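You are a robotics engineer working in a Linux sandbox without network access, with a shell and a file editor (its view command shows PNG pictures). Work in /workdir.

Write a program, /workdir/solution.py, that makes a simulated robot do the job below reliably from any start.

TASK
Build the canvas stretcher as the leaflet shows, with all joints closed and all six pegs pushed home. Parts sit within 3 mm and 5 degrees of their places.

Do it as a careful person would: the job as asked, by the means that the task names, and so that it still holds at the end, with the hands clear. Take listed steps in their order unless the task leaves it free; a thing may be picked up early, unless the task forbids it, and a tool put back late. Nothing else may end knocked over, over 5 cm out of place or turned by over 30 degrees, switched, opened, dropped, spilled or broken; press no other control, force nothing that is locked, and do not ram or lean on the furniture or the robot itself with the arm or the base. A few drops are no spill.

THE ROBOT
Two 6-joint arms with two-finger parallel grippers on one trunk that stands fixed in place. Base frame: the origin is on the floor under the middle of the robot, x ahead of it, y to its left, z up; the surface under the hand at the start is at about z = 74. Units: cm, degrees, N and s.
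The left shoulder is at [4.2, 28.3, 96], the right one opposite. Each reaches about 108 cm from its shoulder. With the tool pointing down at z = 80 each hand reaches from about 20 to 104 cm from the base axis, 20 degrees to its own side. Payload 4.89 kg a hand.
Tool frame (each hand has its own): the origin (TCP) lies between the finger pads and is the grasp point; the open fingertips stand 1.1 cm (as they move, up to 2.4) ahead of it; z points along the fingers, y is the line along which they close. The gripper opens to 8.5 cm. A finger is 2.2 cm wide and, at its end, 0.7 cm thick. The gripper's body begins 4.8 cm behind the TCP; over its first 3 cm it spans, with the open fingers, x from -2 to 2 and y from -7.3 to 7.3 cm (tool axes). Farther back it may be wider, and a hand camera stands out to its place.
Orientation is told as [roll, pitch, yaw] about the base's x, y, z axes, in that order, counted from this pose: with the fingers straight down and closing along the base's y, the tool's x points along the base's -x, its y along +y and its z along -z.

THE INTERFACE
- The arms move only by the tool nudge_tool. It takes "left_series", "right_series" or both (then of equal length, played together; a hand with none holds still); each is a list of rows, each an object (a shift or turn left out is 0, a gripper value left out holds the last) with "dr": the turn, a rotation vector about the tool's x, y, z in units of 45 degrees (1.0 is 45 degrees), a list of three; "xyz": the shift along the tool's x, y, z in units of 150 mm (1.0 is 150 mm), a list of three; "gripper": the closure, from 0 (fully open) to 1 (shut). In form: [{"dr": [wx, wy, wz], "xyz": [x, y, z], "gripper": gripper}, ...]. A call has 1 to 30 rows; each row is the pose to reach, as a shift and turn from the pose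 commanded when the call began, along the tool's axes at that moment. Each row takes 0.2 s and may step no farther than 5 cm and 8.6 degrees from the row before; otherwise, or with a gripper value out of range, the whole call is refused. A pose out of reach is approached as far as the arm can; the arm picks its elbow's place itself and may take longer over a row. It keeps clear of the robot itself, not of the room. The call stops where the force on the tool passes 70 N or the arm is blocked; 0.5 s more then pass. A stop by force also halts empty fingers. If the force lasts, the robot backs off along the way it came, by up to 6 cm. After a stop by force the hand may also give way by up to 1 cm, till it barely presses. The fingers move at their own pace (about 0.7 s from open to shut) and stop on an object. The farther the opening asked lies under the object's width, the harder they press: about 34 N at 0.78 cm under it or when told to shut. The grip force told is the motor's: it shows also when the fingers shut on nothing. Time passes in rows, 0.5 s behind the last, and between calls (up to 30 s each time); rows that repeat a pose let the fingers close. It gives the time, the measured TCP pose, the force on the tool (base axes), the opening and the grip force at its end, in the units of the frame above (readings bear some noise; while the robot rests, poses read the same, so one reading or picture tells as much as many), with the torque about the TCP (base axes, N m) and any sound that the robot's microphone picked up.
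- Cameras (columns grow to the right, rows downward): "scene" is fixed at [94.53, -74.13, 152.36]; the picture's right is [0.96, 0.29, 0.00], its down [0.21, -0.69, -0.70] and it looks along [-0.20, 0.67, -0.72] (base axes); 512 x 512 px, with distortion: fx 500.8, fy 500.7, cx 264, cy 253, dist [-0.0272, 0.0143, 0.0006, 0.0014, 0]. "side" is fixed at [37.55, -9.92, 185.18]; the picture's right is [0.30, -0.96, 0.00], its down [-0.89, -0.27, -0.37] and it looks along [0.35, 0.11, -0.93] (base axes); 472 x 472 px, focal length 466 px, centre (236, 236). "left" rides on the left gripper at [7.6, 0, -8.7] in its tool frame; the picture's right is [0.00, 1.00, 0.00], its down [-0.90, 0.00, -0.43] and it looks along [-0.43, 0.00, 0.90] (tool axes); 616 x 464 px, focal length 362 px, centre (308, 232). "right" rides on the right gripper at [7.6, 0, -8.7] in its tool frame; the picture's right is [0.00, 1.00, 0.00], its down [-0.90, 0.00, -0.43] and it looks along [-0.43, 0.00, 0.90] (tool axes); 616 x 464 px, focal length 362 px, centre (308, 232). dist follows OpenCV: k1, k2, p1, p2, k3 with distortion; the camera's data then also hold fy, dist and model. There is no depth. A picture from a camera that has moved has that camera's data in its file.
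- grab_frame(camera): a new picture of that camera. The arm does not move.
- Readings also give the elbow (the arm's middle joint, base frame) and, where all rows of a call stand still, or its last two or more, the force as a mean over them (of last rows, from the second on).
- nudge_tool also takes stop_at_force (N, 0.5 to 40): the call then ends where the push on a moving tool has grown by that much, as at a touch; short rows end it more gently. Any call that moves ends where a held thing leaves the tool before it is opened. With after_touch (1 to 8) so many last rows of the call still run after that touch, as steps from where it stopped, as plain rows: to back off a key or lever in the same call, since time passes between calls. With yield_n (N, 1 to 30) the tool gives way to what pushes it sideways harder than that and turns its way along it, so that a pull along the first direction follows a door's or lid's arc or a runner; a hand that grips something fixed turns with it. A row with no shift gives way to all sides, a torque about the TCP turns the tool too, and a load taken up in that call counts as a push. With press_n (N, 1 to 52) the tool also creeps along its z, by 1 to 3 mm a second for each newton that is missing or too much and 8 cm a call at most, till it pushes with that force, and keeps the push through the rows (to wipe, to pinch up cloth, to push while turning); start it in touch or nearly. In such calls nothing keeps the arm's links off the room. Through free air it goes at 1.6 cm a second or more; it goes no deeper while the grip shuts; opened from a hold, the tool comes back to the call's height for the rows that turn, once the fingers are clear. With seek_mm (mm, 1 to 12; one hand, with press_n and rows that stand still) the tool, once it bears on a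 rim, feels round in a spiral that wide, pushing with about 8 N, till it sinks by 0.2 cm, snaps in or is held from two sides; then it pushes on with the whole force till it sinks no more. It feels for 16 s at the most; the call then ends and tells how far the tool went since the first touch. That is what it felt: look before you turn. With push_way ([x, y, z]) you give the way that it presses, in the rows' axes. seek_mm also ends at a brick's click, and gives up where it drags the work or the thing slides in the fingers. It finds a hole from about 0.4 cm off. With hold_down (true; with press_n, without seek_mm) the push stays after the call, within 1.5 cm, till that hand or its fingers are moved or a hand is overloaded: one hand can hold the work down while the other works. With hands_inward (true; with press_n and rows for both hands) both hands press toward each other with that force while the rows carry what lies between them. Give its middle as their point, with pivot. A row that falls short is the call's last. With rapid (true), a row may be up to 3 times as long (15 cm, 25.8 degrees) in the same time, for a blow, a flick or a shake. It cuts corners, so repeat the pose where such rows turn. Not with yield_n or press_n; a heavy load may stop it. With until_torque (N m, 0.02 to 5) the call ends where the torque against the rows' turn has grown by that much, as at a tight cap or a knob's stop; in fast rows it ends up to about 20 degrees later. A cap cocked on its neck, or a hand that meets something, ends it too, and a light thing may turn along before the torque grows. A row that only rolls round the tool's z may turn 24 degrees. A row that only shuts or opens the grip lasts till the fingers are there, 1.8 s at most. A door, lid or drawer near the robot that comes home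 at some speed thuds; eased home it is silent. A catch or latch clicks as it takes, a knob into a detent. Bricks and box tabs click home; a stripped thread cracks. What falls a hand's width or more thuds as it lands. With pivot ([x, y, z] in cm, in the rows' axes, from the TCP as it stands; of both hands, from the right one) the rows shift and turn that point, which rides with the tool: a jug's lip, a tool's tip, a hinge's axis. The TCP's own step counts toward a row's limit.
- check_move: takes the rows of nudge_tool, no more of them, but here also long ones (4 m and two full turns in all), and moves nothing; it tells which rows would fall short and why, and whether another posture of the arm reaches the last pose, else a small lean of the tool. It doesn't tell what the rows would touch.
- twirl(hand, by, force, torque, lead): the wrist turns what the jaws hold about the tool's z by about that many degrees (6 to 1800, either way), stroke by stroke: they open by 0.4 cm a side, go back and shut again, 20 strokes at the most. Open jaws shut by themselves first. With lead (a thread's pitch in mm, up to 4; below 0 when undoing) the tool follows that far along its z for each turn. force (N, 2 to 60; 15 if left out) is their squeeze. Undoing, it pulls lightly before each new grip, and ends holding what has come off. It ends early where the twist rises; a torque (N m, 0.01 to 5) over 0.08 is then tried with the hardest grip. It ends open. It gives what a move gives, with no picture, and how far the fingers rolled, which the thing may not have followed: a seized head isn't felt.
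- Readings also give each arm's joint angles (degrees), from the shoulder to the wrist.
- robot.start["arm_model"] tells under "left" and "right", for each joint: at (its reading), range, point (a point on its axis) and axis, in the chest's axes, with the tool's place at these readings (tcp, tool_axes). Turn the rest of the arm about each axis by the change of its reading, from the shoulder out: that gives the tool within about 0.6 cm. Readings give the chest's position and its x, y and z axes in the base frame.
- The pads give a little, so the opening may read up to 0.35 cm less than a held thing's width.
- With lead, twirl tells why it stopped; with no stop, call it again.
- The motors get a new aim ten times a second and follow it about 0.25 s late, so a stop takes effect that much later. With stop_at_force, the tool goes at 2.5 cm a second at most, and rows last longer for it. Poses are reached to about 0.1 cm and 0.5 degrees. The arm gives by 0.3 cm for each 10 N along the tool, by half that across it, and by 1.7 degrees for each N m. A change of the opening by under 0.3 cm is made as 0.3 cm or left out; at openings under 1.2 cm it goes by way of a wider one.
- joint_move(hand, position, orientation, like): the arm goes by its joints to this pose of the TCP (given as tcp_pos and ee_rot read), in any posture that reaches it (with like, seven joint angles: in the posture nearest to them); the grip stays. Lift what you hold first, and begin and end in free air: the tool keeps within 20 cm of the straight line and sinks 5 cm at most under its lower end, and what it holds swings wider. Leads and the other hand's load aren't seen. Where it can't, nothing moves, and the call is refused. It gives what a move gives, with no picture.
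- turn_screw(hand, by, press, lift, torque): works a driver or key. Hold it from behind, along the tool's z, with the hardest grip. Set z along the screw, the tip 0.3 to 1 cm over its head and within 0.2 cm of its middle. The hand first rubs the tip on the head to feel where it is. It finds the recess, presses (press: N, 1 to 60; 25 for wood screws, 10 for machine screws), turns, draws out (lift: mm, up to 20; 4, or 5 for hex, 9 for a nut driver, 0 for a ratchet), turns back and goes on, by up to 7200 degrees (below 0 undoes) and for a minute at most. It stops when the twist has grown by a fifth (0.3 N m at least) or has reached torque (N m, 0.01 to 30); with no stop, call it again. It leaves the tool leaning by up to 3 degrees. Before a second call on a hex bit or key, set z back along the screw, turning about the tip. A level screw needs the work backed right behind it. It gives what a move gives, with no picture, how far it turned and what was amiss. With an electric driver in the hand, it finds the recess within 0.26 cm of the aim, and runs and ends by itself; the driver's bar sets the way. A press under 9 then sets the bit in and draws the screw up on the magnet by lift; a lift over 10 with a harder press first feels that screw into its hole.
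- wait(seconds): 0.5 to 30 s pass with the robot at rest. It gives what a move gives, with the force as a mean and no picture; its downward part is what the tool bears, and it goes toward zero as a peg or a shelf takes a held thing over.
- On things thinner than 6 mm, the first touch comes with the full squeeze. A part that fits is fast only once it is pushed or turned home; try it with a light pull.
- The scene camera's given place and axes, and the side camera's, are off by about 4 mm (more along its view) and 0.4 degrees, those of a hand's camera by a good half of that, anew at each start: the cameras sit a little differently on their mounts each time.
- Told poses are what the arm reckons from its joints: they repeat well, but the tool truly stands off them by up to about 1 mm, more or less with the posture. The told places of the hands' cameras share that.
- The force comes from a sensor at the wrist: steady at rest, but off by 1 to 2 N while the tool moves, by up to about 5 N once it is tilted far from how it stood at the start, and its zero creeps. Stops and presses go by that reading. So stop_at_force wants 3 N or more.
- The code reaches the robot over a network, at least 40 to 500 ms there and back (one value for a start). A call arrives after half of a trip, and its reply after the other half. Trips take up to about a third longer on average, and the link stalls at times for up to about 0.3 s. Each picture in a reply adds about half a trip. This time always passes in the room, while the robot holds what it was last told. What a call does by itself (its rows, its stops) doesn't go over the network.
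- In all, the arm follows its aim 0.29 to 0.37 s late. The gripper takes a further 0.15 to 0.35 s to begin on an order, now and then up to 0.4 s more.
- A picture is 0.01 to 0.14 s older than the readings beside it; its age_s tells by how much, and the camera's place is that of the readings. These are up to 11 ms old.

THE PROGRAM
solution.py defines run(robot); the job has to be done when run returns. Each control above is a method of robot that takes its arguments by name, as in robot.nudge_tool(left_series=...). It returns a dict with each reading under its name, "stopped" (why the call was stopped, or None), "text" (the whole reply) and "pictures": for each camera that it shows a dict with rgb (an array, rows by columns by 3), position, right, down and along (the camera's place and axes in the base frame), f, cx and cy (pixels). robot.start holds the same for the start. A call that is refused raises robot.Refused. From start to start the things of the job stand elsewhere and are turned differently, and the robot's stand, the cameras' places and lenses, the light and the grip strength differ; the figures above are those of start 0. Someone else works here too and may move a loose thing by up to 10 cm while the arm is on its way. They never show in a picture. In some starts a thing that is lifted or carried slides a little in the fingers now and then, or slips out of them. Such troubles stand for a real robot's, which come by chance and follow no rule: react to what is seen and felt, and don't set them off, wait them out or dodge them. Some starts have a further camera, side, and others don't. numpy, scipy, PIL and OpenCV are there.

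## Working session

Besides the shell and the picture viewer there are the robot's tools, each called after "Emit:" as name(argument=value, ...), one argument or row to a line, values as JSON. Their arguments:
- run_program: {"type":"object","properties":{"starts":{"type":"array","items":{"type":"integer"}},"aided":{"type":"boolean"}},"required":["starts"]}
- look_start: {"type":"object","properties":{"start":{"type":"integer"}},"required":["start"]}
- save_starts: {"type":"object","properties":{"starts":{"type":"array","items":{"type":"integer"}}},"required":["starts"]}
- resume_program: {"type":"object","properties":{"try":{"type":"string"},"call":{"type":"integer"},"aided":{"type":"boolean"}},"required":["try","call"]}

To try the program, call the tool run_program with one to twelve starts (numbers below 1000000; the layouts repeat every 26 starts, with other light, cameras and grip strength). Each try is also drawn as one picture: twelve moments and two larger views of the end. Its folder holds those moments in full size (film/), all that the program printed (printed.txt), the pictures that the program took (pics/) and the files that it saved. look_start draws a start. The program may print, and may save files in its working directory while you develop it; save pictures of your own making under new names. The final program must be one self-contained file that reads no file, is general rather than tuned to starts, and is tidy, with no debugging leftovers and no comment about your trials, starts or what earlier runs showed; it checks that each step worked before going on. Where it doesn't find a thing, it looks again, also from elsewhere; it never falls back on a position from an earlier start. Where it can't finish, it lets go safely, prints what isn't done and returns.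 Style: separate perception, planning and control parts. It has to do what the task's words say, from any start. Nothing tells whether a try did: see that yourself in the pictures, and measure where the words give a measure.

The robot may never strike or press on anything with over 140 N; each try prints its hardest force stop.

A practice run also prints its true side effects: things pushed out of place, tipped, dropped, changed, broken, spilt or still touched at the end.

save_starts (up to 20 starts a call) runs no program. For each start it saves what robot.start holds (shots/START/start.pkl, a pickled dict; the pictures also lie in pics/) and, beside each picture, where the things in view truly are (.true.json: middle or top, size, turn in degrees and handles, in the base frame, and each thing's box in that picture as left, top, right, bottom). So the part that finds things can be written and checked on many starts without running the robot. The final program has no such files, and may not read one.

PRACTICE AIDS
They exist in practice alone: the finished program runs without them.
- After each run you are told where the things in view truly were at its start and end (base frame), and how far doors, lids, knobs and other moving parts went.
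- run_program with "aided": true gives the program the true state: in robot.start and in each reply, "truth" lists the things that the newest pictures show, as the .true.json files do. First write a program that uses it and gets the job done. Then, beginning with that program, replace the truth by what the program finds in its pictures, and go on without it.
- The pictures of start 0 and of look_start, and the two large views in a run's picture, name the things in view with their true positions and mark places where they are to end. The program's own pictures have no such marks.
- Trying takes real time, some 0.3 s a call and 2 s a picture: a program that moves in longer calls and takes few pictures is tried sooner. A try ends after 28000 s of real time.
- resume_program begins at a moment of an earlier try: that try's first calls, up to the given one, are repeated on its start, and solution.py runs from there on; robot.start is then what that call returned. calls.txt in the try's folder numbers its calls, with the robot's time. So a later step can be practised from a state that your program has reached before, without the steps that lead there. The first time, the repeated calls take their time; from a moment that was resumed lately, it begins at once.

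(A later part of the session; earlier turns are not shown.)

View /workdir/runs/039_start5012/film.png

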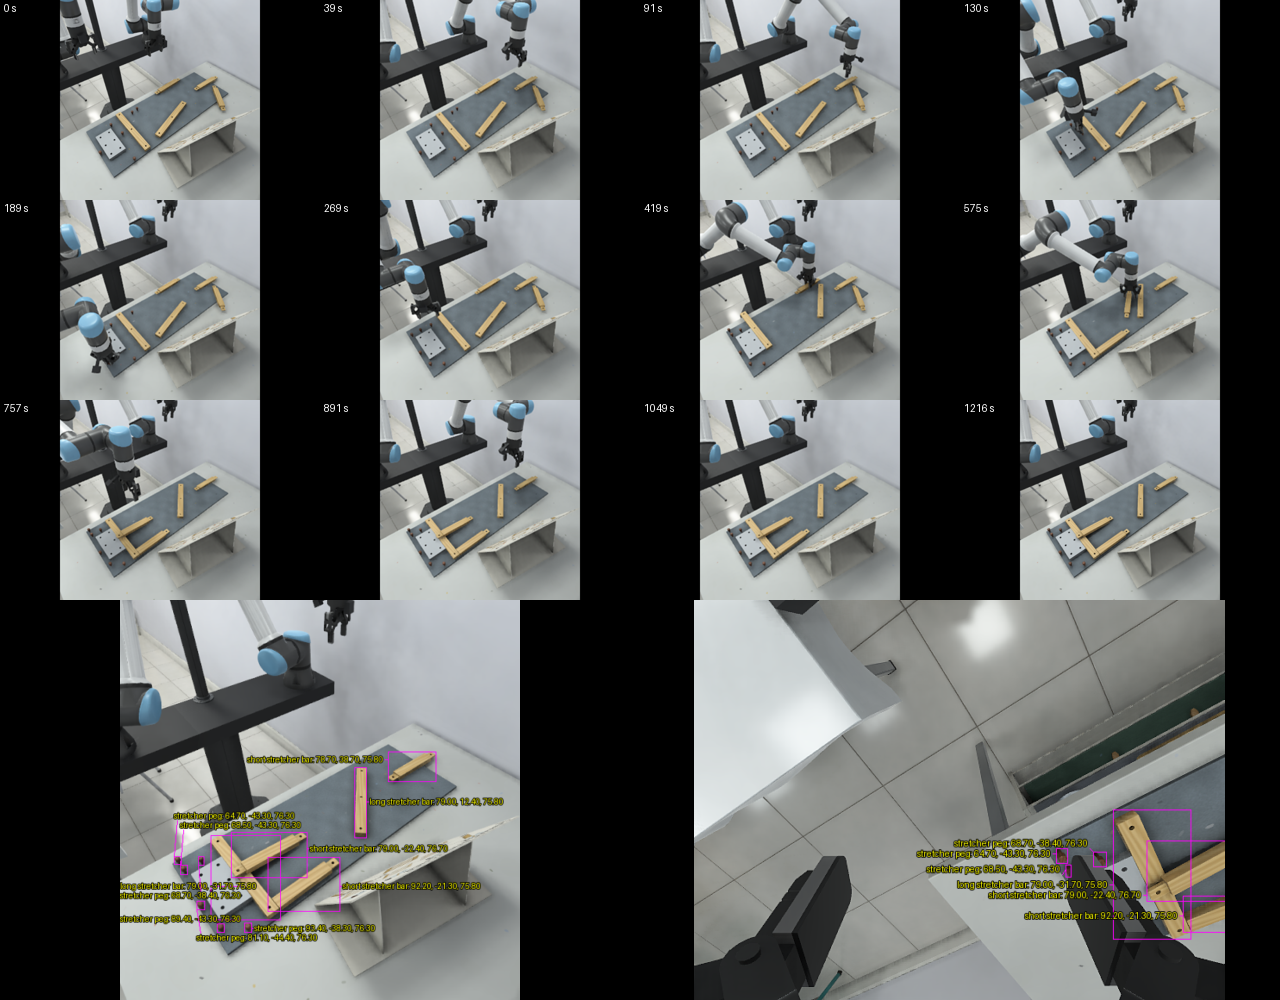

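```bash
cd /workdir; ls runs/039_start5012 runs/039_start5012/film; ls runs/039_start5012/pics | wc -l; head -30 runs/039_start5012/calls.txt; wc src/*; cat dev/build.sh
```

```text
runs/039_start5012:
calls.txt
film
film.png
pics
printed.txt
solution.py

runs/039_start5012/film:
00_0s.png
01_39s.png
02_91s.png
03_130s.png
04_189s.png
05_269s.png
06_419s.png
07_575s.png
08_757s.png
09_891s.png
10_1049s.png
11_1216s.png
356
1 4.1 s nudge_tool
2 4.1 s grab_frame
3 8.4 s nudge_tool
4 12.1 s nudge_tool
5 12.2 s grab_frame
6 14.6 s nudge_tool
7 14.7 s grab_frame
8 18.1 s nudge_tool
9 18.1 s grab_frame
10 20.3 s nudge_tool
11 20.4 s grab_frame
12 22.6 s nudge_tool
13 22.6 s grab_frame
14 26.0 s nudge_tool
15 26.1 s grab_frame
16 28.5 s nudge_tool
17 28.5 s grab_frame
18 32.3 s nudge_tool
19 32.4 s grab_frame
20 35.8 s nudge_tool
21 39.3 s nudge_tool
22 39.4 s grab_frame
23 41.0 s nudge_tool
24 41.1 s grab_frame
25 47.5 s nudge_tool
26 47.5 s grab_frame
27 52.5 s nudge_tool
28 55.9 s nudge_tool
29 55.9 s grab_frame
30 57.7 s nudge_tool
    19    136    764 src/00_head.py
   213   1063   8082 src/10_geometry.py
   318   2143  17032 src/20_view.py
   299   1991  15907 src/25_search.py
   207   1331  10491 src/30_scene.py
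    70    433   3543 src/40_kinematics.py
   387   2710  20981 src/50_planner.py
   115    492   4921 src/60_arm.py
   324   1611  15310 src/70_worker.py
   467   2649  23749 src/80_job.py
  2419  14559 120780 total
#!/bin/bash
# build.sh [extra files]: joins src/* and the extras into solution.py
cd /workdir; cat src/*.py "$@" > solution.py; python3 -m py_compile solution.py && wc -l solution.py
```

```bash
cd /workdir; cat src/80_job.py
```

```text
# ======================================================================================
# Control: the steps of the leaflet
# ======================================================================================

ANYWHERE = (0, -1.5, 1.5, -3, 3, -4.5, 4.5, -6, 6)
SET_DEPTH = 1.3


class Job:
    """Looks at how far the work has come, does the next step, and starts over after any trouble."""

    def __init__(self, robot):
        self.worker = Worker(robot)
        self.pressed = set()
        self.tight, self.shoves, self.squarings = False, 0, 0
        self.mishaps = []

    @property
    def scene(self):
        return self.worker.scene

    @property
    def planner(self):
        return self.worker.planner

    @property
    def outward(self):
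        """The sign of the site's x that leads away from the robot."""
        return 1 if self.scene.site[:3, 0] @ self.scene.rack.middle > 0 else -1

    def run(self):
        """Works until nothing is left to do; the longer there is no headway, the more the plans vary."""
        worker = self.worker
        worker.set_up()
        stale, best, idle, setbacks = True, -1, 0, 0
        while idle < 45 and setbacks < 12:
            idle += 1
            try:
                if stale:
                    worker.survey()
                    stale = False
                if not self.next_step():
                    return
                score = Progress(self.scene).score() + len(self.pressed)
                if score > best:
                    best, idle, setbacks = score, 0, 0
            except FAULTS as trouble:
                print(f"Looking again: {trouble}")
                stale, setbacks = True, setbacks + 1
                worker.recover()
            self.planner.variety = float(np.clip(max(setbacks - 1, (idle - 12) / 3), 0, 3))
        raise Trouble("the work makes no headway")

    def left_to_do(self):
        if self.scene is None or not self.scene.bars:
            return "everything"
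        state = Progress(self.scene)
        steps = [(len(state.shorts) < 3, f"{3 - len(state.shorts)} short bars to join"),
                 (not state.second_within(0.5, 0.25), "the second long bar to join"),
                 (len(self.pressed) < 6, f"{6 - len(self.pressed)} pegs to push home")]
        return ", ".join(step for due, step in steps if due) or "the check that the frame is closed and square"

    def next_step(self):
        """Does the step that is due. False when none is left."""
        state = Progress(self.scene)
        uppermost = max(self.scene.bars, key=lambda bar: bar.middle[2])
        if uppermost.middle[2] > BAR_Z + 0.3:
            self.park(uppermost)
        elif not self.tidy_pegs(state.stray_pegs()):
            if self.tight and state.second_within(0.5, 0.3):
                return self.next_peg(state) or self.square_up()
            self.next_bar(state)
        return True

    # ---- things that cannot be taken as they lie

    def attempt(self, way, thing):
        """Tries a way of handling a thing. Where that ends in trouble, the thing's place is kept in mind."""
        self.mishaps.append(thing.middle)
        done = way(thing)
        self.mishaps.pop()
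        return done

    def is_stubborn(self, thing):
        return sum(np.linalg.norm(thing.middle - place) < 1.5 for place in self.mishaps) > 1

    def nudge(self, thing):
        """Moves a thing a little way along with the fingertips."""
        planner, length = self.planner, 3.0 if thing.shape is PEG else 6.0
        strokes = (planner.stroke(arm, thing, planner.open_ways(arm, thing), length) for arm in self.worker.arms)
        stroke = next(filter(None, strokes), None)
        if stroke is None:
            return False
        self.mishaps = [thing.middle]
        self.worker.draw_along(stroke)
        self.worker.survey()
        return True

    def clear_round(self, thing):
        """Moves away a loose bar that lies close to a thing."""
        body = carry(thing.pose, body_points(thing.shape))
        near = sorted((room(body, [bar], 4.0), i) for i, bar in enumerate(self.scene.bars)
                      if bar is not thing and not self.scene.is_joined(bar))
        return any(self.move_bar(bar, self.worker.arms, lambda: self.planner.bar_places(bar, shunned=thing))
                   for bar in (self.scene.bars[i] for gap, i in near if gap < 4.0))

    # ---- bars

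    def move_bar(self, bar, arms, goals):
        def plan():
            if self.scene.is_joined(bar):
                raise Trouble(f"a {bar.shape.name} is joined to another and cannot be lifted")
            free = [(cost, goal) for cost, goal in goals() if self.planner.fits(bar, goal)]
            options = (self.planner.transfer(arm, bar, bar_grasps(bar, ANYWHERE), free) for arm in arms)
            return next((option for option in options if option), None)
        if self.is_stubborn(bar) and not self.scene.is_joined(bar) and self.nudge(bar):
            return True
        return self.attempt(lambda thing: self.worker.relocate(thing, plan), bar)

    def park(self, bar):
        """Moves a bar out of the building zone, or else takes a step toward getting hold of it."""
        moved = self.move_bar(bar, self.worker.arms, lambda: self.planner.bar_places(bar))
        if not (moved or self.clear_round(bar) or self.nudge(bar)):
            raise Trouble(f"a {bar.shape.name} is in the way and cannot be moved")

    def bring(self, bar, goal):
        """Carries a bar to a pose, or one stage nearer to where the building hand can take it."""
        worker = self.worker
        if self.move_bar(bar, [worker.builder], lambda: [(0.0, goal), (0.0, goal @ flat_pose(0, 0, 0, 180))]):
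            return
        if not self.move_bar(bar, worker.arms[::-1], lambda: self.planner.bar_places(bar, worker.builder)):
            self.park(bar)

    def next_bar(self, state):
        scene, site, out = self.scene, self.scene.site, self.outward
        if state.second_within(0.6, ENTRY - 0.3):
            return self.join_second()
        slot = next((slot for slot in (out, 0, -out) if slot not in state.shorts), None)
        offset = -out * MORTISE_PITCH / 2 if slot == out and -out not in state.shorts else 0.0
        seat = site @ flat_pose(offset, BAR_WIDTH / 2 + 0.03, BAR_Z)
        off = to_twist(inverse(seat) @ state.frame)
        seated = is_flat(state.first) and abs(off[0]) < 1.0 and abs(off[1]) + 0.1 * abs(off[5]) < 0.25

        if slot is None:
            due, staged = state.second, state.frame @ flat_pose(0, 2 * TENON_HOLE + ENTRY + 1.5, 0)
        else:
            staged = state.slot_pose(slot, ENTRY + 1.5)
            due = min(state.loose_shorts, key=lambda bar: np.linalg.norm(bar.middle - staged[:3, 3]))
        for bar in state.loose_shorts + [state.second]:
            in_zone = scene.on_site(carry(bar.pose, bar.shape.corners))[:, 1].min() < BUILDING_ZONE
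            if in_zone and not (seated and bar is due) and not scene.is_joined(bar):
                return self.park(bar)
        if not seated:
            return self.seat_first(state, seat)
        if any(state.gap(joined) > 0.3 and self.close_gap(state, joined) for joined in state.shorts):
            return
        ready = state.second_within(2.0, ENTRY + 3.0) if slot is None else near_pose(due, staged, 2.0, 8)
        if not ready:
            return self.bring(due, staged)
        return self.join_second() if slot is None else self.join_short(due, slot)

    def slide(self, bar, offsets, goal):
        """Plans a grip for sliding a bar along the board."""
        return self.planner.transfer(self.worker.builder, bar, bar_grasps(bar, offsets), [(0.0, goal)], sliding=True)

    def seat_first(self, state, seat):
        """Lays the first long bar, with any short bars that are in it, against the rack."""
        worker, arm, bar = self.worker, self.worker.builder, state.first
        beside = seat @ flat_pose(0, 3.0, 0)
        if not state.shorts and not near_pose(bar, beside, 4.0, 10):
            return self.bring(bar, beside)
        worker.inspect(arm, bar, heading(state.frame[:3, 0]) - 90)
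        with contextlib.suppress(Trouble):
            worker.refit([arm.view()], self.scene.rack)
        state = Progress(self.scene)
        bar.pose = state.frame
        seat = self.scene.site @ flat_pose(self.scene.on_site(seat[:3, 3])[0], BAR_WIDTH / 2 + 0.03, BAR_Z)
        transfer = self.slide(bar, (0, -4, 4, -6.5, 6.5, -9, 9, -11.5, 11.5, -13, 13), seat)
        if transfer is None and 0 in state.shorts:
            middle = state.shorts[0]
            transfer = self.slide(middle, (0, -3, 3), seat @ inverse(state.frame) @ middle.pose)
        if transfer is None:
            transfer = self.slide(bar, (0, -4, 4, -6.5, 6.5, -9, 9), seat @ flat_pose(0, 2.4, 0))
        if transfer is None:
            raise Trouble("the first long bar cannot be slid to the rack")
        worker.take(transfer)
        riders = [(thing, inverse(transfer.thing.pose) @ thing.pose) for thing in [bar, *state.shorts.values()]]
        tool = transfer.goal @ inverse(worker.held)
        along = (tool[:3, 3] - arm.aim[:3, 3]) @ seat[:3, 0]
        if state.shorts and abs(along) > 1.0:
            # A dragged short bar trails askew in its mortise; going too far and back sets it square.
            arm.feel(shifted(tool, 0.3 * np.sign(along) * seat[:3, 0]), 10, 0.2)
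        arm.feel(tool, 10, 0.2)
        worker.release()
        base = transfer.thing.pose
        for thing, place in riders:
            thing.pose = base @ place
        self.review()

    def review(self):
        """Looks at the work from above and updates the bars that are part of it."""
        worker, state = self.worker, Progress(self.scene)
        yaw = heading(state.frame[:3, 0])
        views = [worker.look(worker.builder, carry(state.frame, (0, 7, 0)), 29, yaw + 90, -8)]
        if state.shorts:
            views.append(worker.look(worker.builder, carry(state.frame, (0, 16, 0)), 29, yaw - 90, -8))
        bars = [state.first, *state.shorts.values()] + ([state.second] if state.second_within(3.0, 8.0) else [])
        worker.refit(views, self.scene.rack, *bars)
        worker.refit(views, *bars, reaches=(0.2, 0.1))
        worker.expect(*views)
        return Progress(self.scene)

    def line_up(self, bar, partner, wanted):
        """Steers the held bar, by pictures, to the pose that `wanted()` gives."""
        worker, arm = self.worker, self.worker.builder
        for _ in range(5):
            bar.pose = arm.pose @ worker.held
            view = arm.view()
            shown = [bar, partner] if self.scene.in_sight([partner], view) else [bar]
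            worker.refit([view], *shown, reaches=(0.3, 0.15, 0.1), spread=ONLY_SHIFTED * (1, 1, 1, 1, 1, 0.5))
            worker.held = inverse(arm.pose) @ bar.pose
            error = to_twist(inverse(wanted()) @ bar.pose)
            across, along = (error[1], error[0]) if bar.shape is SHORT else error[:2]
            across += np.radians(error[5]) * TENON_TIP * (bar.shape is SHORT)
            if abs(across) < 0.035 and abs(along) < 0.12 and abs(error[5]) < 0.25:
                return
            if arm.feel(wanted() @ inverse(bar.pose) @ arm.aim, 6, 0.15):
                raise Trouble(f"a {bar.shape.name} met something while being lined up")

    def grip_short(self, state, bar, slot):
        """Plans a grip on a short bar from which the hand's camera sees its tenon go into a mortise."""
        toward = -state.frame[:3, 1]
        bar.pose = facing(bar, toward)
        grasps = [grasp for grasp in bar_grasps(bar, (6.5, 5.5)) if grasp.tool[:3, 0] @ toward > 0]
        return self.planner.transfer(self.worker.builder, bar, grasps, [(0.0, state.slot_pose(slot))], sliding=True)

    def close_gap(self, state, slot):
        """Pushes a short bar that stands out of its mortise back in. False if there is no way."""
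        bar = state.shorts[slot]
        if self.grip_short(state, bar, slot):
            self.join_short(bar, slot)
            return True
        stroke = self.planner.stroke(self.worker.builder, bar, [-state.frame[:3, 1]], state.gap(slot))
        if stroke is not None:
            self.worker.draw_along(stroke)
            self.review()
        return stroke is not None

    def join_short(self, bar, slot):
        """Pushes a short bar's tenon into a mortise of the first long bar."""
        worker, arm, state = self.worker, self.worker.builder, Progress(self.scene)
        first, toward = state.first, -state.frame[:3, 1]
        view = worker.look(arm, carry(state.slot_pose(slot), (3, 0, 0)), 23, heading(toward) + 180, -8)
        worker.refit([view], bar, first, reaches=COARSE)
        worker.expect(view)
        state = Progress(self.scene)
        transfer = self.grip_short(state, bar, slot)
        if transfer is None:
            raise Trouble("a short bar cannot be gripped before its mortise")
        worker.take(transfer)
        if slot not in state.shorts:
            self.line_up(bar, first, lambda: Progress(self.scene).slot_pose(slot, ENTRY + 0.35))
        home = Progress(self.scene).slot_pose(slot, -0.04)
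        arm.feel(shifted(arm.aim, ((home[:3, 3] - bar.middle) @ toward) * toward), 6, 0.08)
        worker.release()
        view = worker.look(arm, carry(state.slot_pose(slot), (3, 0, 0)), 23, heading(toward) + 180, -8)
        worker.refit([view], bar, first, reaches=COARSE)
        worker.expect(view)

    def join_second(self):
        """Sets the three free tenons in line and pushes the second long bar onto them."""
        worker, arm = self.worker, self.worker.builder
        state = self.review()
        if len(state.shorts) < 3:
            raise Trouble("a short bar has come out of its mortise")
        if not state.second_within(0.6, ENTRY - 0.3):
            across, far = state.tips()[:, 0], self.outward
            if abs(across[1 + far]) > 0.15 and self.swing_short(state, far, -across[1 + far]):
                return
            for slot in (0, -far):
                off = across[1 + far] - across[1 + slot]
                if abs(off) > 0.1 and self.swing_short(state, slot, off):
                    return
        bar, middle, frame = state.second, state.shorts[0], state.frame
        bar.pose, middle.pose = facing(bar, frame[:3, 0]), facing(middle, frame[:3, 1])
        home = frame @ flat_pose(0, 2 * TENON_HOLE, 0)
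        out = self.outward
        grasps = [g for g in bar_grasps(bar, (-4 * out, -5 * out)) if g.tool[:3, 0] @ frame[:3, 0] * out > 0]
        grasps += [g._replace(cost=g.cost + 2) for g in bar_grasps(bar, (4 * out, 5 * out))
                   if g.tool[:3, 0] @ frame[:3, 0] * out < 0]
        transfer = self.planner.transfer(arm, bar, grasps, [(0.0, home)], sliding=True)
        if transfer is None:
            raise Trouble("the second long bar cannot be gripped before the tenons")
        worker.take(transfer)
        if not state.second_within(0.6, ENTRY - 0.3):
            across, along = (state.tips() - state.tips()[1]).T
            offset = flat_pose((across.max() + across.min()) / 2, BAR_WIDTH / 2 + 0.4 + along.max(), 0)
            self.line_up(bar, middle, lambda: make_pose(carry(middle.pose, (TENON_TIP, 0, 0)), frame[:3, :3]) @ offset)
            if arm.feel(shifted(arm.aim, -(1.3 + along.max()) * frame[:3, 1]), 5, 0.06):
                worker.release()
                raise Trouble("the second long bar did not go onto the tenons")
        bar.pose = arm.pose @ worker.held
        arm.feel(shifted(arm.aim, (home[:3, 3] - 0.3 * frame[:3, 1] - bar.middle) * (1, 1, 0)), 6, 0.06)
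        worker.release()
        self.shoves += 1
        self.tight = self.review().second_within(0.5, 0.12 if self.shoves < 3 else 0.25)

    def swing_short(self, state, slot, by):
        """Swings a short bar in its mortise so that its free tip moves across."""
        worker, arm, bar = self.worker, self.worker.builder, state.shorts[slot]
        bar.pose = facing(bar, state.frame[:3, 1])
        root = make_pose((-TENON_HOLE, 0, 0))
        goal = bar.pose @ root @ flat_pose(0, 0, 0, -np.degrees(by / (TENON_HOLE + TENON_TIP))) @ inverse(root)
        transfer = self.slide(bar, (5.5, 4, 2), goal)
        if transfer is None:
            return False
        worker.take(transfer)
        arm.feel(goal @ inverse(bar.pose) @ arm.aim, 8, 0.05)
        worker.release()
        return True

    def square_up(self):
        """Checks the pegged frame, and slides its second long bar if it leans. False when all is well."""
        worker, arm, state = self.worker, self.worker.builder, self.review()
        if not state.second_within(0.5, 0.25):
            raise Trouble("the joints are not seen to be closed")
        if abs(state.lean()) < (0.08 if self.squarings < 3 else 0.2):
            return False
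        self.squarings += 1
        bar, way = state.second, -state.lean() * state.frame[:3, 0]
        transfer = self.slide(bar, (-6.5, 6.5, -5, 5, -8, 8, -3.5, 3.5), shifted(bar.pose, way))
        if transfer is None or self.squarings > 6:
            raise Trouble("the frame cannot be set square")
        worker.take(transfer)
        tool = shifted(arm.pose, way)
        if not arm.feel(tool, 8, 0.05):
            arm.settle(tool, (0, 0, 2), 0.02)
        worker.release()
        for peg in filter(None, map(self.scene.peg_in, bar.holes)):
            peg.pose = shifted(peg.pose, way)
        return True

    # ---- pegs

    def tidy_pegs(self, pegs):
        """Stands one of the pegs beside the rack, or takes a step toward that. False if nothing can be done."""
        pegs = sorted(pegs, key=self.awkwardness)
        ways = (self.stand_peg, self.lay_out_peg, self.clear_round, self.nudge)
        options = [(self.nudge, peg) for peg in pegs if self.is_stubborn(peg)] + list(itertools.product(ways, pegs))
        return any(self.attempt(way, peg) for way, peg in options)

    def awkwardness(self, peg):
        free = room(peg.middle[None], self.scene.things(peg, self.scene.rack))
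        return 4 * (slope(peg.pose[:3, 2]) > 20) - free + 3 * self.planner.whim()

    def stand_peg(self, peg):
        """Moves a peg that stands on its tip, or lies, to where it waits upright."""
        def plan():
            lean = slope(peg.pose[:3, 2])
            grasps = head_grasps(peg) if lean < 70 else raising_grasps(peg) if lean < 110 else ()
            goals = upright_poses(self.planner.waiting_places(peg))
            return self.planner.transfer(self.worker.builder, peg, grasps, goals)
        return self.worker.relocate(peg, plan)

    def lay_out_peg(self, peg):
        """Moves a peg to an open place from which the building hand can stand it up."""
        def plan():
            lean, builder = slope(peg.pose[:3, 2]), self.worker.builder
            if lean < 70:
                grasps, goals = list(head_grasps(peg)), upright_poses(self.planner.peg_places(builder, peg))[::8]
            elif lean < 110:
                grasps, goals = list(lifting_grasps(peg)), self.planner.lying_places(builder, peg)
            else:
                grasps = list(shank_grasps(peg))
                goals = [(cost, pose) for cost, lying in self.planner.lying_places(builder, peg)
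                         for pose in toppling_poses(lying)]
            options = (self.planner.transfer(arm, peg, grasps, goals) for arm in self.worker.arms)
            return next((option for option in options if option), None)
        return self.worker.relocate(peg, plan)

    def next_peg(self, state):
        """Sets or presses the next peg of the frame. False when all six are home."""
        for name, bar, hole in state.peg_holes():
            peg = self.scene.peg_in(hole)
            if peg is None:
                self.pressed.discard(name)
                spare = sorted(state.spare_pegs(), key=self.awkwardness)
                if not (any(self.set_peg(peg, bar, hole) for peg in spare) or self.tidy_pegs(spare)):
                    raise Trouble("no peg can be brought to the next hole")
                return True
            if name not in self.pressed:
                self.press_peg(name, bar, peg)
                return True
        return False

    def set_peg(self, peg, bar, hole):
        """Brings a standing peg into a hole of a long bar. False if it has no way there."""
        worker, arm = self.worker, self.worker.builder

        def plan():
            grasps = head_grasps(peg) if slope(peg.pose[:3, 2]) < 10 else ()
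            return self.planner.transfer(arm, peg, grasps, upright_poses([(0.0, hole - SET_DEPTH * UP)]))
        transfer = worker.fetch(peg, plan)
        if transfer is not None:
            self.insert_peg(transfer, bar)
        return transfer is not None

    def insert_peg(self, transfer, bar):
        """Guides the held peg's tip into a hole and lets go of it there."""
        worker, (arm, peg, _, goal) = self.worker, transfer
        index = int(np.argmin(np.linalg.norm(bar.holes - goal[:3, 3], axis=1)))
        for aside in (0.0, 0.0, 0.2, -0.2):
            worker.lift_to(goal)
            view = arm.view()
            peg.pose = arm.pose @ worker.held
            worker.refit_together(view, bar, self.scene.solids(bar, self.scene.rack))
            hole = bar.holes[index] + aside * level(tool_yaw(arm.pose))
            tool = worker.upright_tool(view, hole - SET_DEPTH * UP)
            goal = tool @ worker.held
            if arm.feel(shifted(tool, (SET_DEPTH + 0.6) * UP), 6, 0.4):
                raise Trouble("a peg met something above its hole")
            arm.settle(shifted(tool, (SET_DEPTH + 0.4) * UP), worker.held[:3, 3], 0.02)
            arm.feel(tool, 8, 0.08)
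            if hole[2] - (arm.pose @ worker.held)[2, 3] > 0.4:
                worker.release()
                peg.pose = peg_pose(bar.holes[index] + PEG_HEAD / 2 * UP, UP)
                return
        raise Trouble("a peg does not go into its hole")

    def press_peg(self, name, bar, peg):
        """Presses a peg home with the shut fingertips."""
        worker, arm = self.worker, self.worker.builder
        hole = min(bar.holes, key=lambda hole: np.linalg.norm(hole - peg.middle))
        options = []
        for yaw, tilt in itertools.product(range(0, 360, 15), (0, -12, 12, -24, 24, -36, 36)):
            axes = tool_pose((0, 0, 0), yaw, tilt)[:3, :3]
            tool = by_fingertips(hole + PEG_HEAD * UP, axes, 0.0, -1.1 * np.sign(tilt and axes[2, 0]))
            cost = abs(tilt) / 6 + abs(arm.reach.roll(tool) - arm.reach.roll(arm.pose)) / 100
            if arm.reach.reaches(shifted(tool, 4 * UP)):
                options.append((cost + self.planner.hand_cost(arm, tool, (0.0,), [peg]), tool))
        cost, tool = min(options, key=lambda option: option[0], default=(np.inf, None))
        if cost == np.inf:
            raise Trouble("a peg cannot be reached to press it")
        worker.travel(arm, shifted(tool, 2.0 * UP), opening=0.0)
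        arm.grip(0.0)
        arm.settle(shifted(tool, 2.0 * UP), (0, 0, 2.4), 0.05)
        if not arm.feel(shifted(tool, -0.7 * UP), 5, 0.15):
            raise Trouble("no peg is felt where one was set")
        proud = arm.press(48)[2, 3] - tool[2, 3]
        arm.move(shifted(arm.aim, 3.5 * UP), stride=0.8)
        if proud > 0.2:
            self.tight = False
            raise Trouble(f"a peg still stands {proud:.1f} cm proud")
        self.pressed.add(name)


def run(robot):
    job = Job(robot)
    try:
        job.run()
        print("The stretcher is built: all joints are closed and all six pegs are home.")
    except FAULTS as fault:
        print(f"Stopped: {fault}. Not done: {job.left_to_do()}.")
        job.worker.recover()
    job.worker.withdraw()
```

```bash
cd /workdir; cat src/70_worker.py src/60_arm.py
```

```text
# ======================================================================================
# Control: looking, taking and putting down
# ======================================================================================

class Worker:
    """Uses one arm at a time to look at things and to move them."""

    def __init__(self, robot):
        self.station = Station(robot)
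        self.scene = self.planner = self.builder = self.helper = None
        self.active = None
        self.resting = set()
        self.load = self.held = None

    @property
    def arms(self):
        return [arm for arm in (self.builder, self.helper) if arm.mount.calibrated]

    # ---- moving through free air

    def travel(self, arm, *goals, opening=None):
        """Goes up until hand and load are above everything, then to the goals, keeping above it."""
        self.take_turn(arm)
        self._fly(arm, goals, opening)

    def _fly(self, arm, goals, opening=None):
        body = np.r_[hand_points(0.0), hand_points(OPEN)]
        floor, stride, swing = TABLE_Z + 7, 4.0, 8.0
        if self.scene is not None:
            floor = self.planner.safe_height()
        if self.load is not None:
            thing = self.load.thing
            body = np.r_[hand_points(round(self.load.grasp.width, 1)), carry(self.held, thing.shape.corners)]
            floor, stride, swing = self.planner.safe_height(thing) + 0.7 * (thing.shape is not PEG), 2.5, 6.0

        def raised(pose):
            return shifted(pose, max(0.0, floor - carry(pose, body)[:, 2].min()) * UP)

        if raised(arm.aim)[2, 3] > arm.aim[2, 3] + 0.5:
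            arm.move(raised(arm.aim), stride=1.5)
        way = [arm.aim]
        for goal in goals:
            way += [raised(pose) for pose in arm.reach.between(way[-1], raised(goal), stride, swing)]
        if goals:
            arm.move(*way[1:], opening=opening, stride=4.8, swing=8.4)

    def take_turn(self, arm):
        """Makes an arm the working one, after drawing the other back."""
        for other in self.station.arms.values():
            if other is not arm and self.scene is not None:
                self.rest(other)
        self.resting.discard(arm)
        self.active = arm

    def rest(self, arm):
        if arm not in self.resting:
            self.active = arm
            self._fly(arm, [shifted(arm.aim, max(0.0, 90 - arm.aim[2, 3]) * UP), self.planner.resting_pose(arm)])
            self.resting.add(arm)

    # ---- looking

    def set_up(self):
        """Finds the rack, picks the arm that builds there, and measures its camera."""
        for rack in self._rack_candidates():
            arms = sorted(self.station.arms.values(), key=lambda arm: np.linalg.norm(arm.reach.base - rack.middle))
            arm = arms[0]
            yaw = tool_yaw(arm.reach.with_roll(rack.middle, -UP, 0.0))
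            self.travel(arm, within_reach(arm, sighting(arm, rack.middle, 34, yaw))[0], opening=OPEN)
            view = arm.view()
            score, rack = find_rack(view)
            if score > 0.2:
                rack = laid_flat(fit_thing(rack, [view], reaches=COARSE)[0])
                self.builder, self.helper = arms
                self.scene = Scene(Thing(RACK, toward_board(rack, view)))
                self.planner = Planner(self.scene)
                if self.calibrate(arm, self.scene.rack):
                    return
                self.scene = self.planner = None
        raise Trouble("the peg rack was not found")

    def _rack_candidates(self):
        """Likely places of the rack: first from the start's pictures, then from a sweep of each hand."""
        station = self.station
        pictures = station.robot.start["pictures"]
        views = [View(pictures[name], station.gains[name]) for name in pictures if name not in station.arms]
        views += [arm.view(pictures[name]) for name, arm in station.arms.items()]
        doubtful = []
        for view in views:
            score, rack = find_rack(view)
            if score > 0.4:
                yield rack
            elif score > 0.15:
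                doubtful.append((score, rack))
        yield from (rack for _, rack in sorted(doubtful, key=lambda pair: -pair[0]))
        for arm in station.arms.values():
            for more in (0, -15, 15):
                place = arm.reach.base + 66 * level(arm.first_heading + more) + 14 * UP
                self.travel(arm, arm.reach.with_roll(place, -UP, 0.0), opening=OPEN)
                score, rack = find_rack(arm.view())
                if score > 0.15:
                    yield rack

    def calibrate(self, arm, target):
        views = []
        for pose in calibration_poses(arm, target.middle):
            self.travel(arm, pose, opening=OPEN)
            views.append(arm.view())
        fitted, share = calibrate_mount(arm.mount, views, target, self.scene.things(target))
        arm.mount.calibrated = share > 0.65
        if arm.mount.calibrated:
            target.pose = laid_flat(fitted).pose
        else:
            arm.mount.correction = np.eye(4)
        return arm.mount.calibrated

    def survey(self):
        """Looks over the whole board and finds every part anew."""
        scene, views = self.scene, {self.builder: [], self.helper: []}
        for arm, pose in self.planner.survey_poses(self.builder, self.helper):
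            self.travel(arm, pose, opening=OPEN)
            views[arm].append(arm.view())
        every = views[self.builder] + views[self.helper]
        scene.rack.pose = track_rack(scene.rack, views[self.builder], scene.things(scene.rack)).pose
        found = find_bars(every, scene.board)
        if min(score for score, _ in found) < 0.5:
            raise Trouble("not all five bars were found")
        scene.bars = [bar for _, bar in found]
        scene.pegs = find_pegs(every, scene.board, [scene.board] + scene.solids())
        if views[self.helper] and not self.helper.mount.calibrated:
            targets = sorted(scene.bars, key=lambda bar: abs(scene.on_site(bar.middle)[0]) / 4
                             - min(8.0, self.helper.reach.spare(tool_pose(bar.middle + 12 * UP, 0))))
            any(self.calibrate(self.helper, bar) for bar in targets[:2])
        for bar in scene.bars:
            fits = [scene.fit_bar(bar, near) for arm in views
                    if (near := [view for view in views[arm] if 0 < view.depth(bar.middle) < 50])]
            if fits:
                scene.place(bar, max(fits, key=lambda fit: fit[1] * fit[2])[0].pose)
        scene.pegs = find_pegs(every, scene.board, [scene.board] + scene.solids())

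    def look(self, arm, point, distance, yaw, row=-8.0, avoid=None):
        pose = self.planner.viewpoint(arm, point, distance, yaw, row, avoid)
        if pose is None:
            raise Trouble(f"the {arm.name} hand cannot get a view of {np.round(point, 1)}")
        self.travel(arm, pose, opening=OPEN)
        return arm.view()

    def expect(self, *views):
        if not all(self.scene.agrees_with(view, 1 + self.planner.variety) for view in views):
            raise Trouble("things are not where they were")

    def refit(self, views, *things, reaches=(0.8, 0.4, 0.2, 0.1), spread=ON_LEVEL):
        """Updates things that lie flat from new views."""
        for thing in things:
            fitted, share, hits = self.scene.fit_flat(thing, views, reaches, spread)
            if share < 0.5 or hits < 12:
                raise Trouble(f"a {thing.shape.name} is not seen where it should be")
            self.scene.place(thing, laid_flat(fitted).pose)

    def refit_together(self, view, thing, riders):
        """Updates things that are fixed to each other from a view that may show only some of them."""
        if not self.scene.in_sight([thing, *riders], view):
            return
        fitted, share, hits = fit_thing(thing, [view], self.scene.things(), ONLY_SHIFTED, (0.8, 0.4, 0.2, 0.1), riders)
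        if share < 0.5 or hits < 12:
            raise Trouble(f"a {thing.shape.name} is not seen where it should be")
        motion = fitted.pose @ inverse(thing.pose)
        for member in (thing, *riders):
            member.pose = laid_flat(Thing(member.shape, motion @ member.pose)).pose

    def inspect(self, arm, thing, yaw):
        """Takes a close look at a bar or a peg and updates its pose."""
        scene = self.scene
        if thing.shape is PEG:
            views = [self.look(arm, thing.middle, 18, yaw, 5)]
            views.append(self.look(arm, thing.middle, 18, yaw, 5, views[0].pose[:3, 3]))
            others = [peg for peg in scene.pegs if peg is not thing]
            _, guesses = match_pegs(thing.head, views, [scene.board] + scene.solids(), others)
            guess = min(guesses, key=lambda peg: np.linalg.norm(peg.head - thing.head), default=None)
            fitted, share, _ = fit_peg(guess, views, scene.things(thing)) if guess else (None, 0.0, 0)
        else:
            distance = 27 if thing.shape is LONG else 23
            views = [self.look(arm, thing.middle, distance, yaw, -3)]
            fitted, share, _ = scene.fit_bar(thing, views)
            if share < 0.75 or not is_flat(fitted):
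                views.append(self.look(arm, thing.middle, distance, yaw, -3, views[0].pose[:3, 3]))
                fitted, share, _ = scene.fit_bar(thing, views)
        if share < 0.5:
            raise Trouble(f"a {thing.shape.name} is not seen where it should be")
        scene.place(thing, fitted.pose)
        self.expect(views[-1])

    # ---- taking and putting down

    def take(self, transfer):
        """Closes the hand on a thing where it lies."""
        arm, thing, grasp, _ = transfer
        above = shifted(grasp.tool, 2.5 * rising_way(grasp.tool))
        self.travel(arm, above, opening=grasp.opening)
        arm.settle(shifted(above, (arm.aim[2, 3] - above[2, 3]) * UP), (0, 0, 2), 0.08)
        if arm.feel(above, 8, 0.5) or arm.feel(grasp.tool, 8):
            raise Trouble(f"the fingers met something on their way to a {thing.shape.name}")
        arm.settle(grasp.tool, (0, 0, 2), 0.06)
        arm.grip(max(0.0, grasp.width - 1.2))
        if not -0.45 < arm.opening - grasp.width < 0.2:
            raise Trouble(f"the grip on a {thing.shape.name} failed")
        self.load, self.held = transfer, grasp.held

    def lift_to(self, goal):
        """Carries the load to above a pose, turning a bar where it has room to turn."""
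        arm, tool = self.load.arm, goal @ inverse(self.held)
        if self.load.thing.shape is PEG:
            return self.travel(arm, tool)
        start, site = arm.aim, self.scene.site
        body = carry(self.held, self.load.thing.shape.corners)

        def inward(pose):
            return shifted(pose, -max(0.0, self.scene.on_site(pose[:3, 3])[0]) * site[:3, 0])

        def cost(way):
            poses = [p for a, b in zip([start] + way, way) for p in arm.reach.between(a, b, 5.0, 15.0)]
            return max(self.planner.trespass(carry(shifted(p, 4 * UP), body)) for p in poses) + 0.01 * len(poses)

        self.travel(arm, *min(([tool], [inward(start), inward(tool), tool]), key=cost))

    def put_down(self, goal):
        """Carries the load to a pose, lowers it until it is borne, and lets go."""
        self.lift_to(goal)
        arm, tool = self.load.arm, goal @ inverse(self.held)
        arm.settle(shifted(tool, (arm.aim[2, 3] - tool[2, 3]) * UP), self.held[:3, 3], 0.1)
        arm.feel(tool, 10)
        early = arm.pose[2, 3] - tool[2, 3]
        self.release()
        if early > 1.0:
            raise Trouble("the load met something before it was down")

    def upright_tool(self, view, tip):
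        """The tool pose that has the held peg, as a view shows it, upright with its tip at a place."""
        arm, peg, _, _ = self.load
        peg.pose = fit_held_peg(Thing(PEG, arm.pose @ self.held), view).pose
        self.held = inverse(arm.pose) @ peg.pose
        righting = Rotation.align_vectors([UP], [peg.pose[:3, 2]])[0].as_matrix()
        return make_pose(tip, righting @ peg.pose[:3, :3]) @ inverse(self.held)

    def stand(self, goal):
        """Sets the held peg down on its tip, and sees that it stays there."""
        arm, peg, _, _ = self.load
        self.lift_to(goal)
        tool = self.upright_tool(arm.view(), goal[:3, 3])
        if arm.feel(shifted(tool, 0.7 * UP), 6, 0.4):
            raise Trouble("a peg met something above its place")
        arm.settle(shifted(tool, 0.5 * UP), self.held[:3, 3], 0.05)
        arm.feel(shifted(tool, -0.08 * UP), 4, 0.06)
        self.release()
        peg.pose = make_pose((*peg.pose[:2, 3], goal[2, 3]))
        self.expect(arm.view())

    def set_down(self, goal):
        upright = self.load.thing.shape is PEG and slope(goal[:3, 2]) < 10
        (self.stand if upright else self.put_down)(goal)

    def release(self):
        arm, thing, grasp, _ = self.load
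        thing.pose = arm.pose @ self.held
        if thing.shape is not PEG:
            thing.pose = laid_flat(thing).pose
        self.load = None
        arm.grip(grasp.opening)
        arm.move(shifted(arm.aim, 2.5 * rising_way(arm.aim)), stride=0.8)

    def fetch(self, thing, plan):
        """Takes a thing as `plan()` says, which is asked again after a close look. Returns the transfer, or None."""
        transfer = plan()
        if transfer is not None:
            self.inspect(transfer.arm, thing, tool_yaw(transfer.grasp.tool))
            transfer = plan()
        if transfer is not None:
            self.take(transfer)
        return transfer

    def relocate(self, thing, plan):
        """Moves a thing as `plan()` says. False if it has no way."""
        transfer = self.fetch(thing, plan)
        if transfer is not None:
            self.set_down(transfer.goal)
        return transfer is not None

    def draw_along(self, stroke):
        """Lowers the fingertips, lets them bear lightly on whatever they meet, and moves them along."""
        arm, start, way, opening = stroke
        self.travel(arm, start, opening=opening)
        arm.grip(opening)
        arm.settle(shifted(start, (arm.aim[2, 3] - start[2, 3]) * UP), (0, 0, 2), 0.08)
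        if arm.feel(start, 4, 0.2):
            arm.press(6)
        arm.feel(shifted(arm.aim, way), 8, 0.12)
        arm.move(shifted(arm.aim, 4 * UP - 0.4 * way), stride=0.8)

    def recover(self):
        """After trouble: puts down whatever is still in the hand, lets go, and lifts the hand clear."""
        arm = self.active
        if arm is None:
            return
        with contextlib.suppress(*FAULTS):
            arm.grip(None)
            if self.load is not None and abs(arm.opening - self.load.grasp.width) < 0.6:
                self._set_back()
        self.load = None
        with contextlib.suppress(*FAULTS):
            arm.grip(min(OPEN, arm.opening + 1.0))
            self._fly(arm, [])

    def _set_back(self):
        """Returns a lifted load to where it was taken from."""
        arm, thing, grasp, _ = self.load
        if carry(arm.pose @ self.held, thing.shape.corners)[:, 2].min() > BOARD_Z + 0.5:
            self.set_down(grasp.tool @ grasp.held)

    def withdraw(self):
        for arm in self.station.arms.values() if self.planner is not None else ():
            with contextlib.suppress(*FAULTS):
                self.rest(arm)


# ======================================================================================
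# Control: the arms
# ======================================================================================

class Trouble(Exception):
    """A step did not go as planned."""


FAULTS = (Trouble, ValueError, LookupError, ArithmeticError, RuntimeError, cv2.error)


class Station:
    """The robot's latest readings, and its cameras."""

    def __init__(self, robot):
        self.robot = robot
        self.readings = robot.start
        self.gains = {name: white_balance(p["rgb"]) for name, p in robot.start["pictures"].items()}
        self.arms = {name: Arm(self, name) for name in ("left", "right")}

    def picture(self, camera):
        return self.robot.grab_frame(camera=camera)["pictures"][camera]


class Arm:
    """One arm: its readings, its moves and its camera."""

    def __init__(self, station, name):
        self.station, self.name = station, name
        start = station.robot.start
        base = np.add(start["chest position"], start["arm_model"][name]["point"][0])
        self.reach = Reach(base, 1 if name == "left" else -1)
        self.mount = Mount(inverse(self.pose) @ told_camera_pose(start["pictures"][name]))
        self.first_heading = heading(self.pose[:3, 3] - base)
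        self.aim = self.pose

    def _reading(self, key):
        return self.station.readings[f"{self.name}_{key}"]

    @property
    def pose(self):
        axes = Rotation.from_euler("xyz", self._reading("ee_rot"), degrees=True).as_matrix()
        return make_pose(self._reading("tcp_pos"), axes @ TOOL_DOWN)

    @property
    def force(self):
        return np.array(self._reading("force"), float)

    @property
    def opening(self):
        return float(self._reading("width"))

    def view(self, picture=None):
        picture = picture or self.station.picture(self.name)
        return View(picture, self.station.gains[self.name], self.mount, self.pose, self.opening)

    def _play(self, poses, opening=None, **options):
        """Sends one call of rows. Returns whether a force or a limit ended it early."""
        rows = []
        for pose in poses:
            twist = to_twist(inverse(self.aim) @ pose)
            rows.append({"xyz": (twist[:3] / 15).tolist(), "dr": (twist[3:] / 45).tolist()})
            if opening is not None:
                rows[-1]["gripper"] = float(np.clip(1 - opening / OPEN, 0, 1))
        robot = self.station.robot
        try:
            reply = robot.nudge_tool(**{f"{self.name}_series": rows}, **options)
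        except robot.Refused as refusal:
            raise Trouble(f"a move of the {self.name} arm was refused: {refusal}") from refusal
        self.station.readings = reply
        ended = bool(reply["stopped"]) or "as far as the arm can" in reply["text"]
        self.aim = self.pose if ended else poses[-1]
        if "left the tool" in (reply["stopped"] or ""):
            raise Trouble(f"the {self.name} hand lost what it held")
        return ended

    def follow(self, poses, opening=None, **options):
        """Plays any number of rows; returns whether they ended early."""
        return any(self._play(poses[i:i + 30], opening, **options) for i in range(0, len(poses), 30))

    def move(self, *goals, opening=None, stride=4.0, swing=8.0):
        """Goes through free air by way of the goals."""
        way = [self.aim]
        for goal in goals:
            way += self.reach.between(way[-1], goal, stride, swing)
        if self.follow(way[1:] + way[-1:], opening):
            reason = self.station.readings["stopped"] or "out of reach"
            nearest = int(np.argmin([difference(pose, self.aim)[0] for pose in way]))
            self.follow(self.reach.between(self.aim, way[max(0, nearest - 2)], 2.0, 6.0))
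            raise Trouble(f"the {self.name} arm was stopped on its way: {reason}")
        self.aim = self.pose

    def settle(self, goal, point=(0, 0, 0), within=0.03):
        """Goes to a pose and corrects until a point that rides with the tool is where it should be."""
        for _ in range(4):
            miss = np.linalg.norm(carry(self.pose, point) - carry(goal, point))
            if miss < within and difference(self.pose, goal)[1] < 0.25:
                break
            self.aim = self.pose
            self.move(goal, stride=2.0)

    def feel(self, goal, force, stride=0.3):
        """Goes slowly toward a goal; returns whether it met something on the way."""
        return self.follow(self.reach.between(self.aim, goal, stride, 10 * stride) + [goal], stop_at_force=force)

    def press(self, force):
        """Pushes straight down with a force; returns the pose that it came to."""
        self._play([self.aim] * 10, press_n=force, push_way=(-UP @ self.aim[:3, :3]).tolist())
        self.aim = self.pose
        return self.pose

    def grip(self, opening):
        self._play([self.aim] * 5, opening)
```

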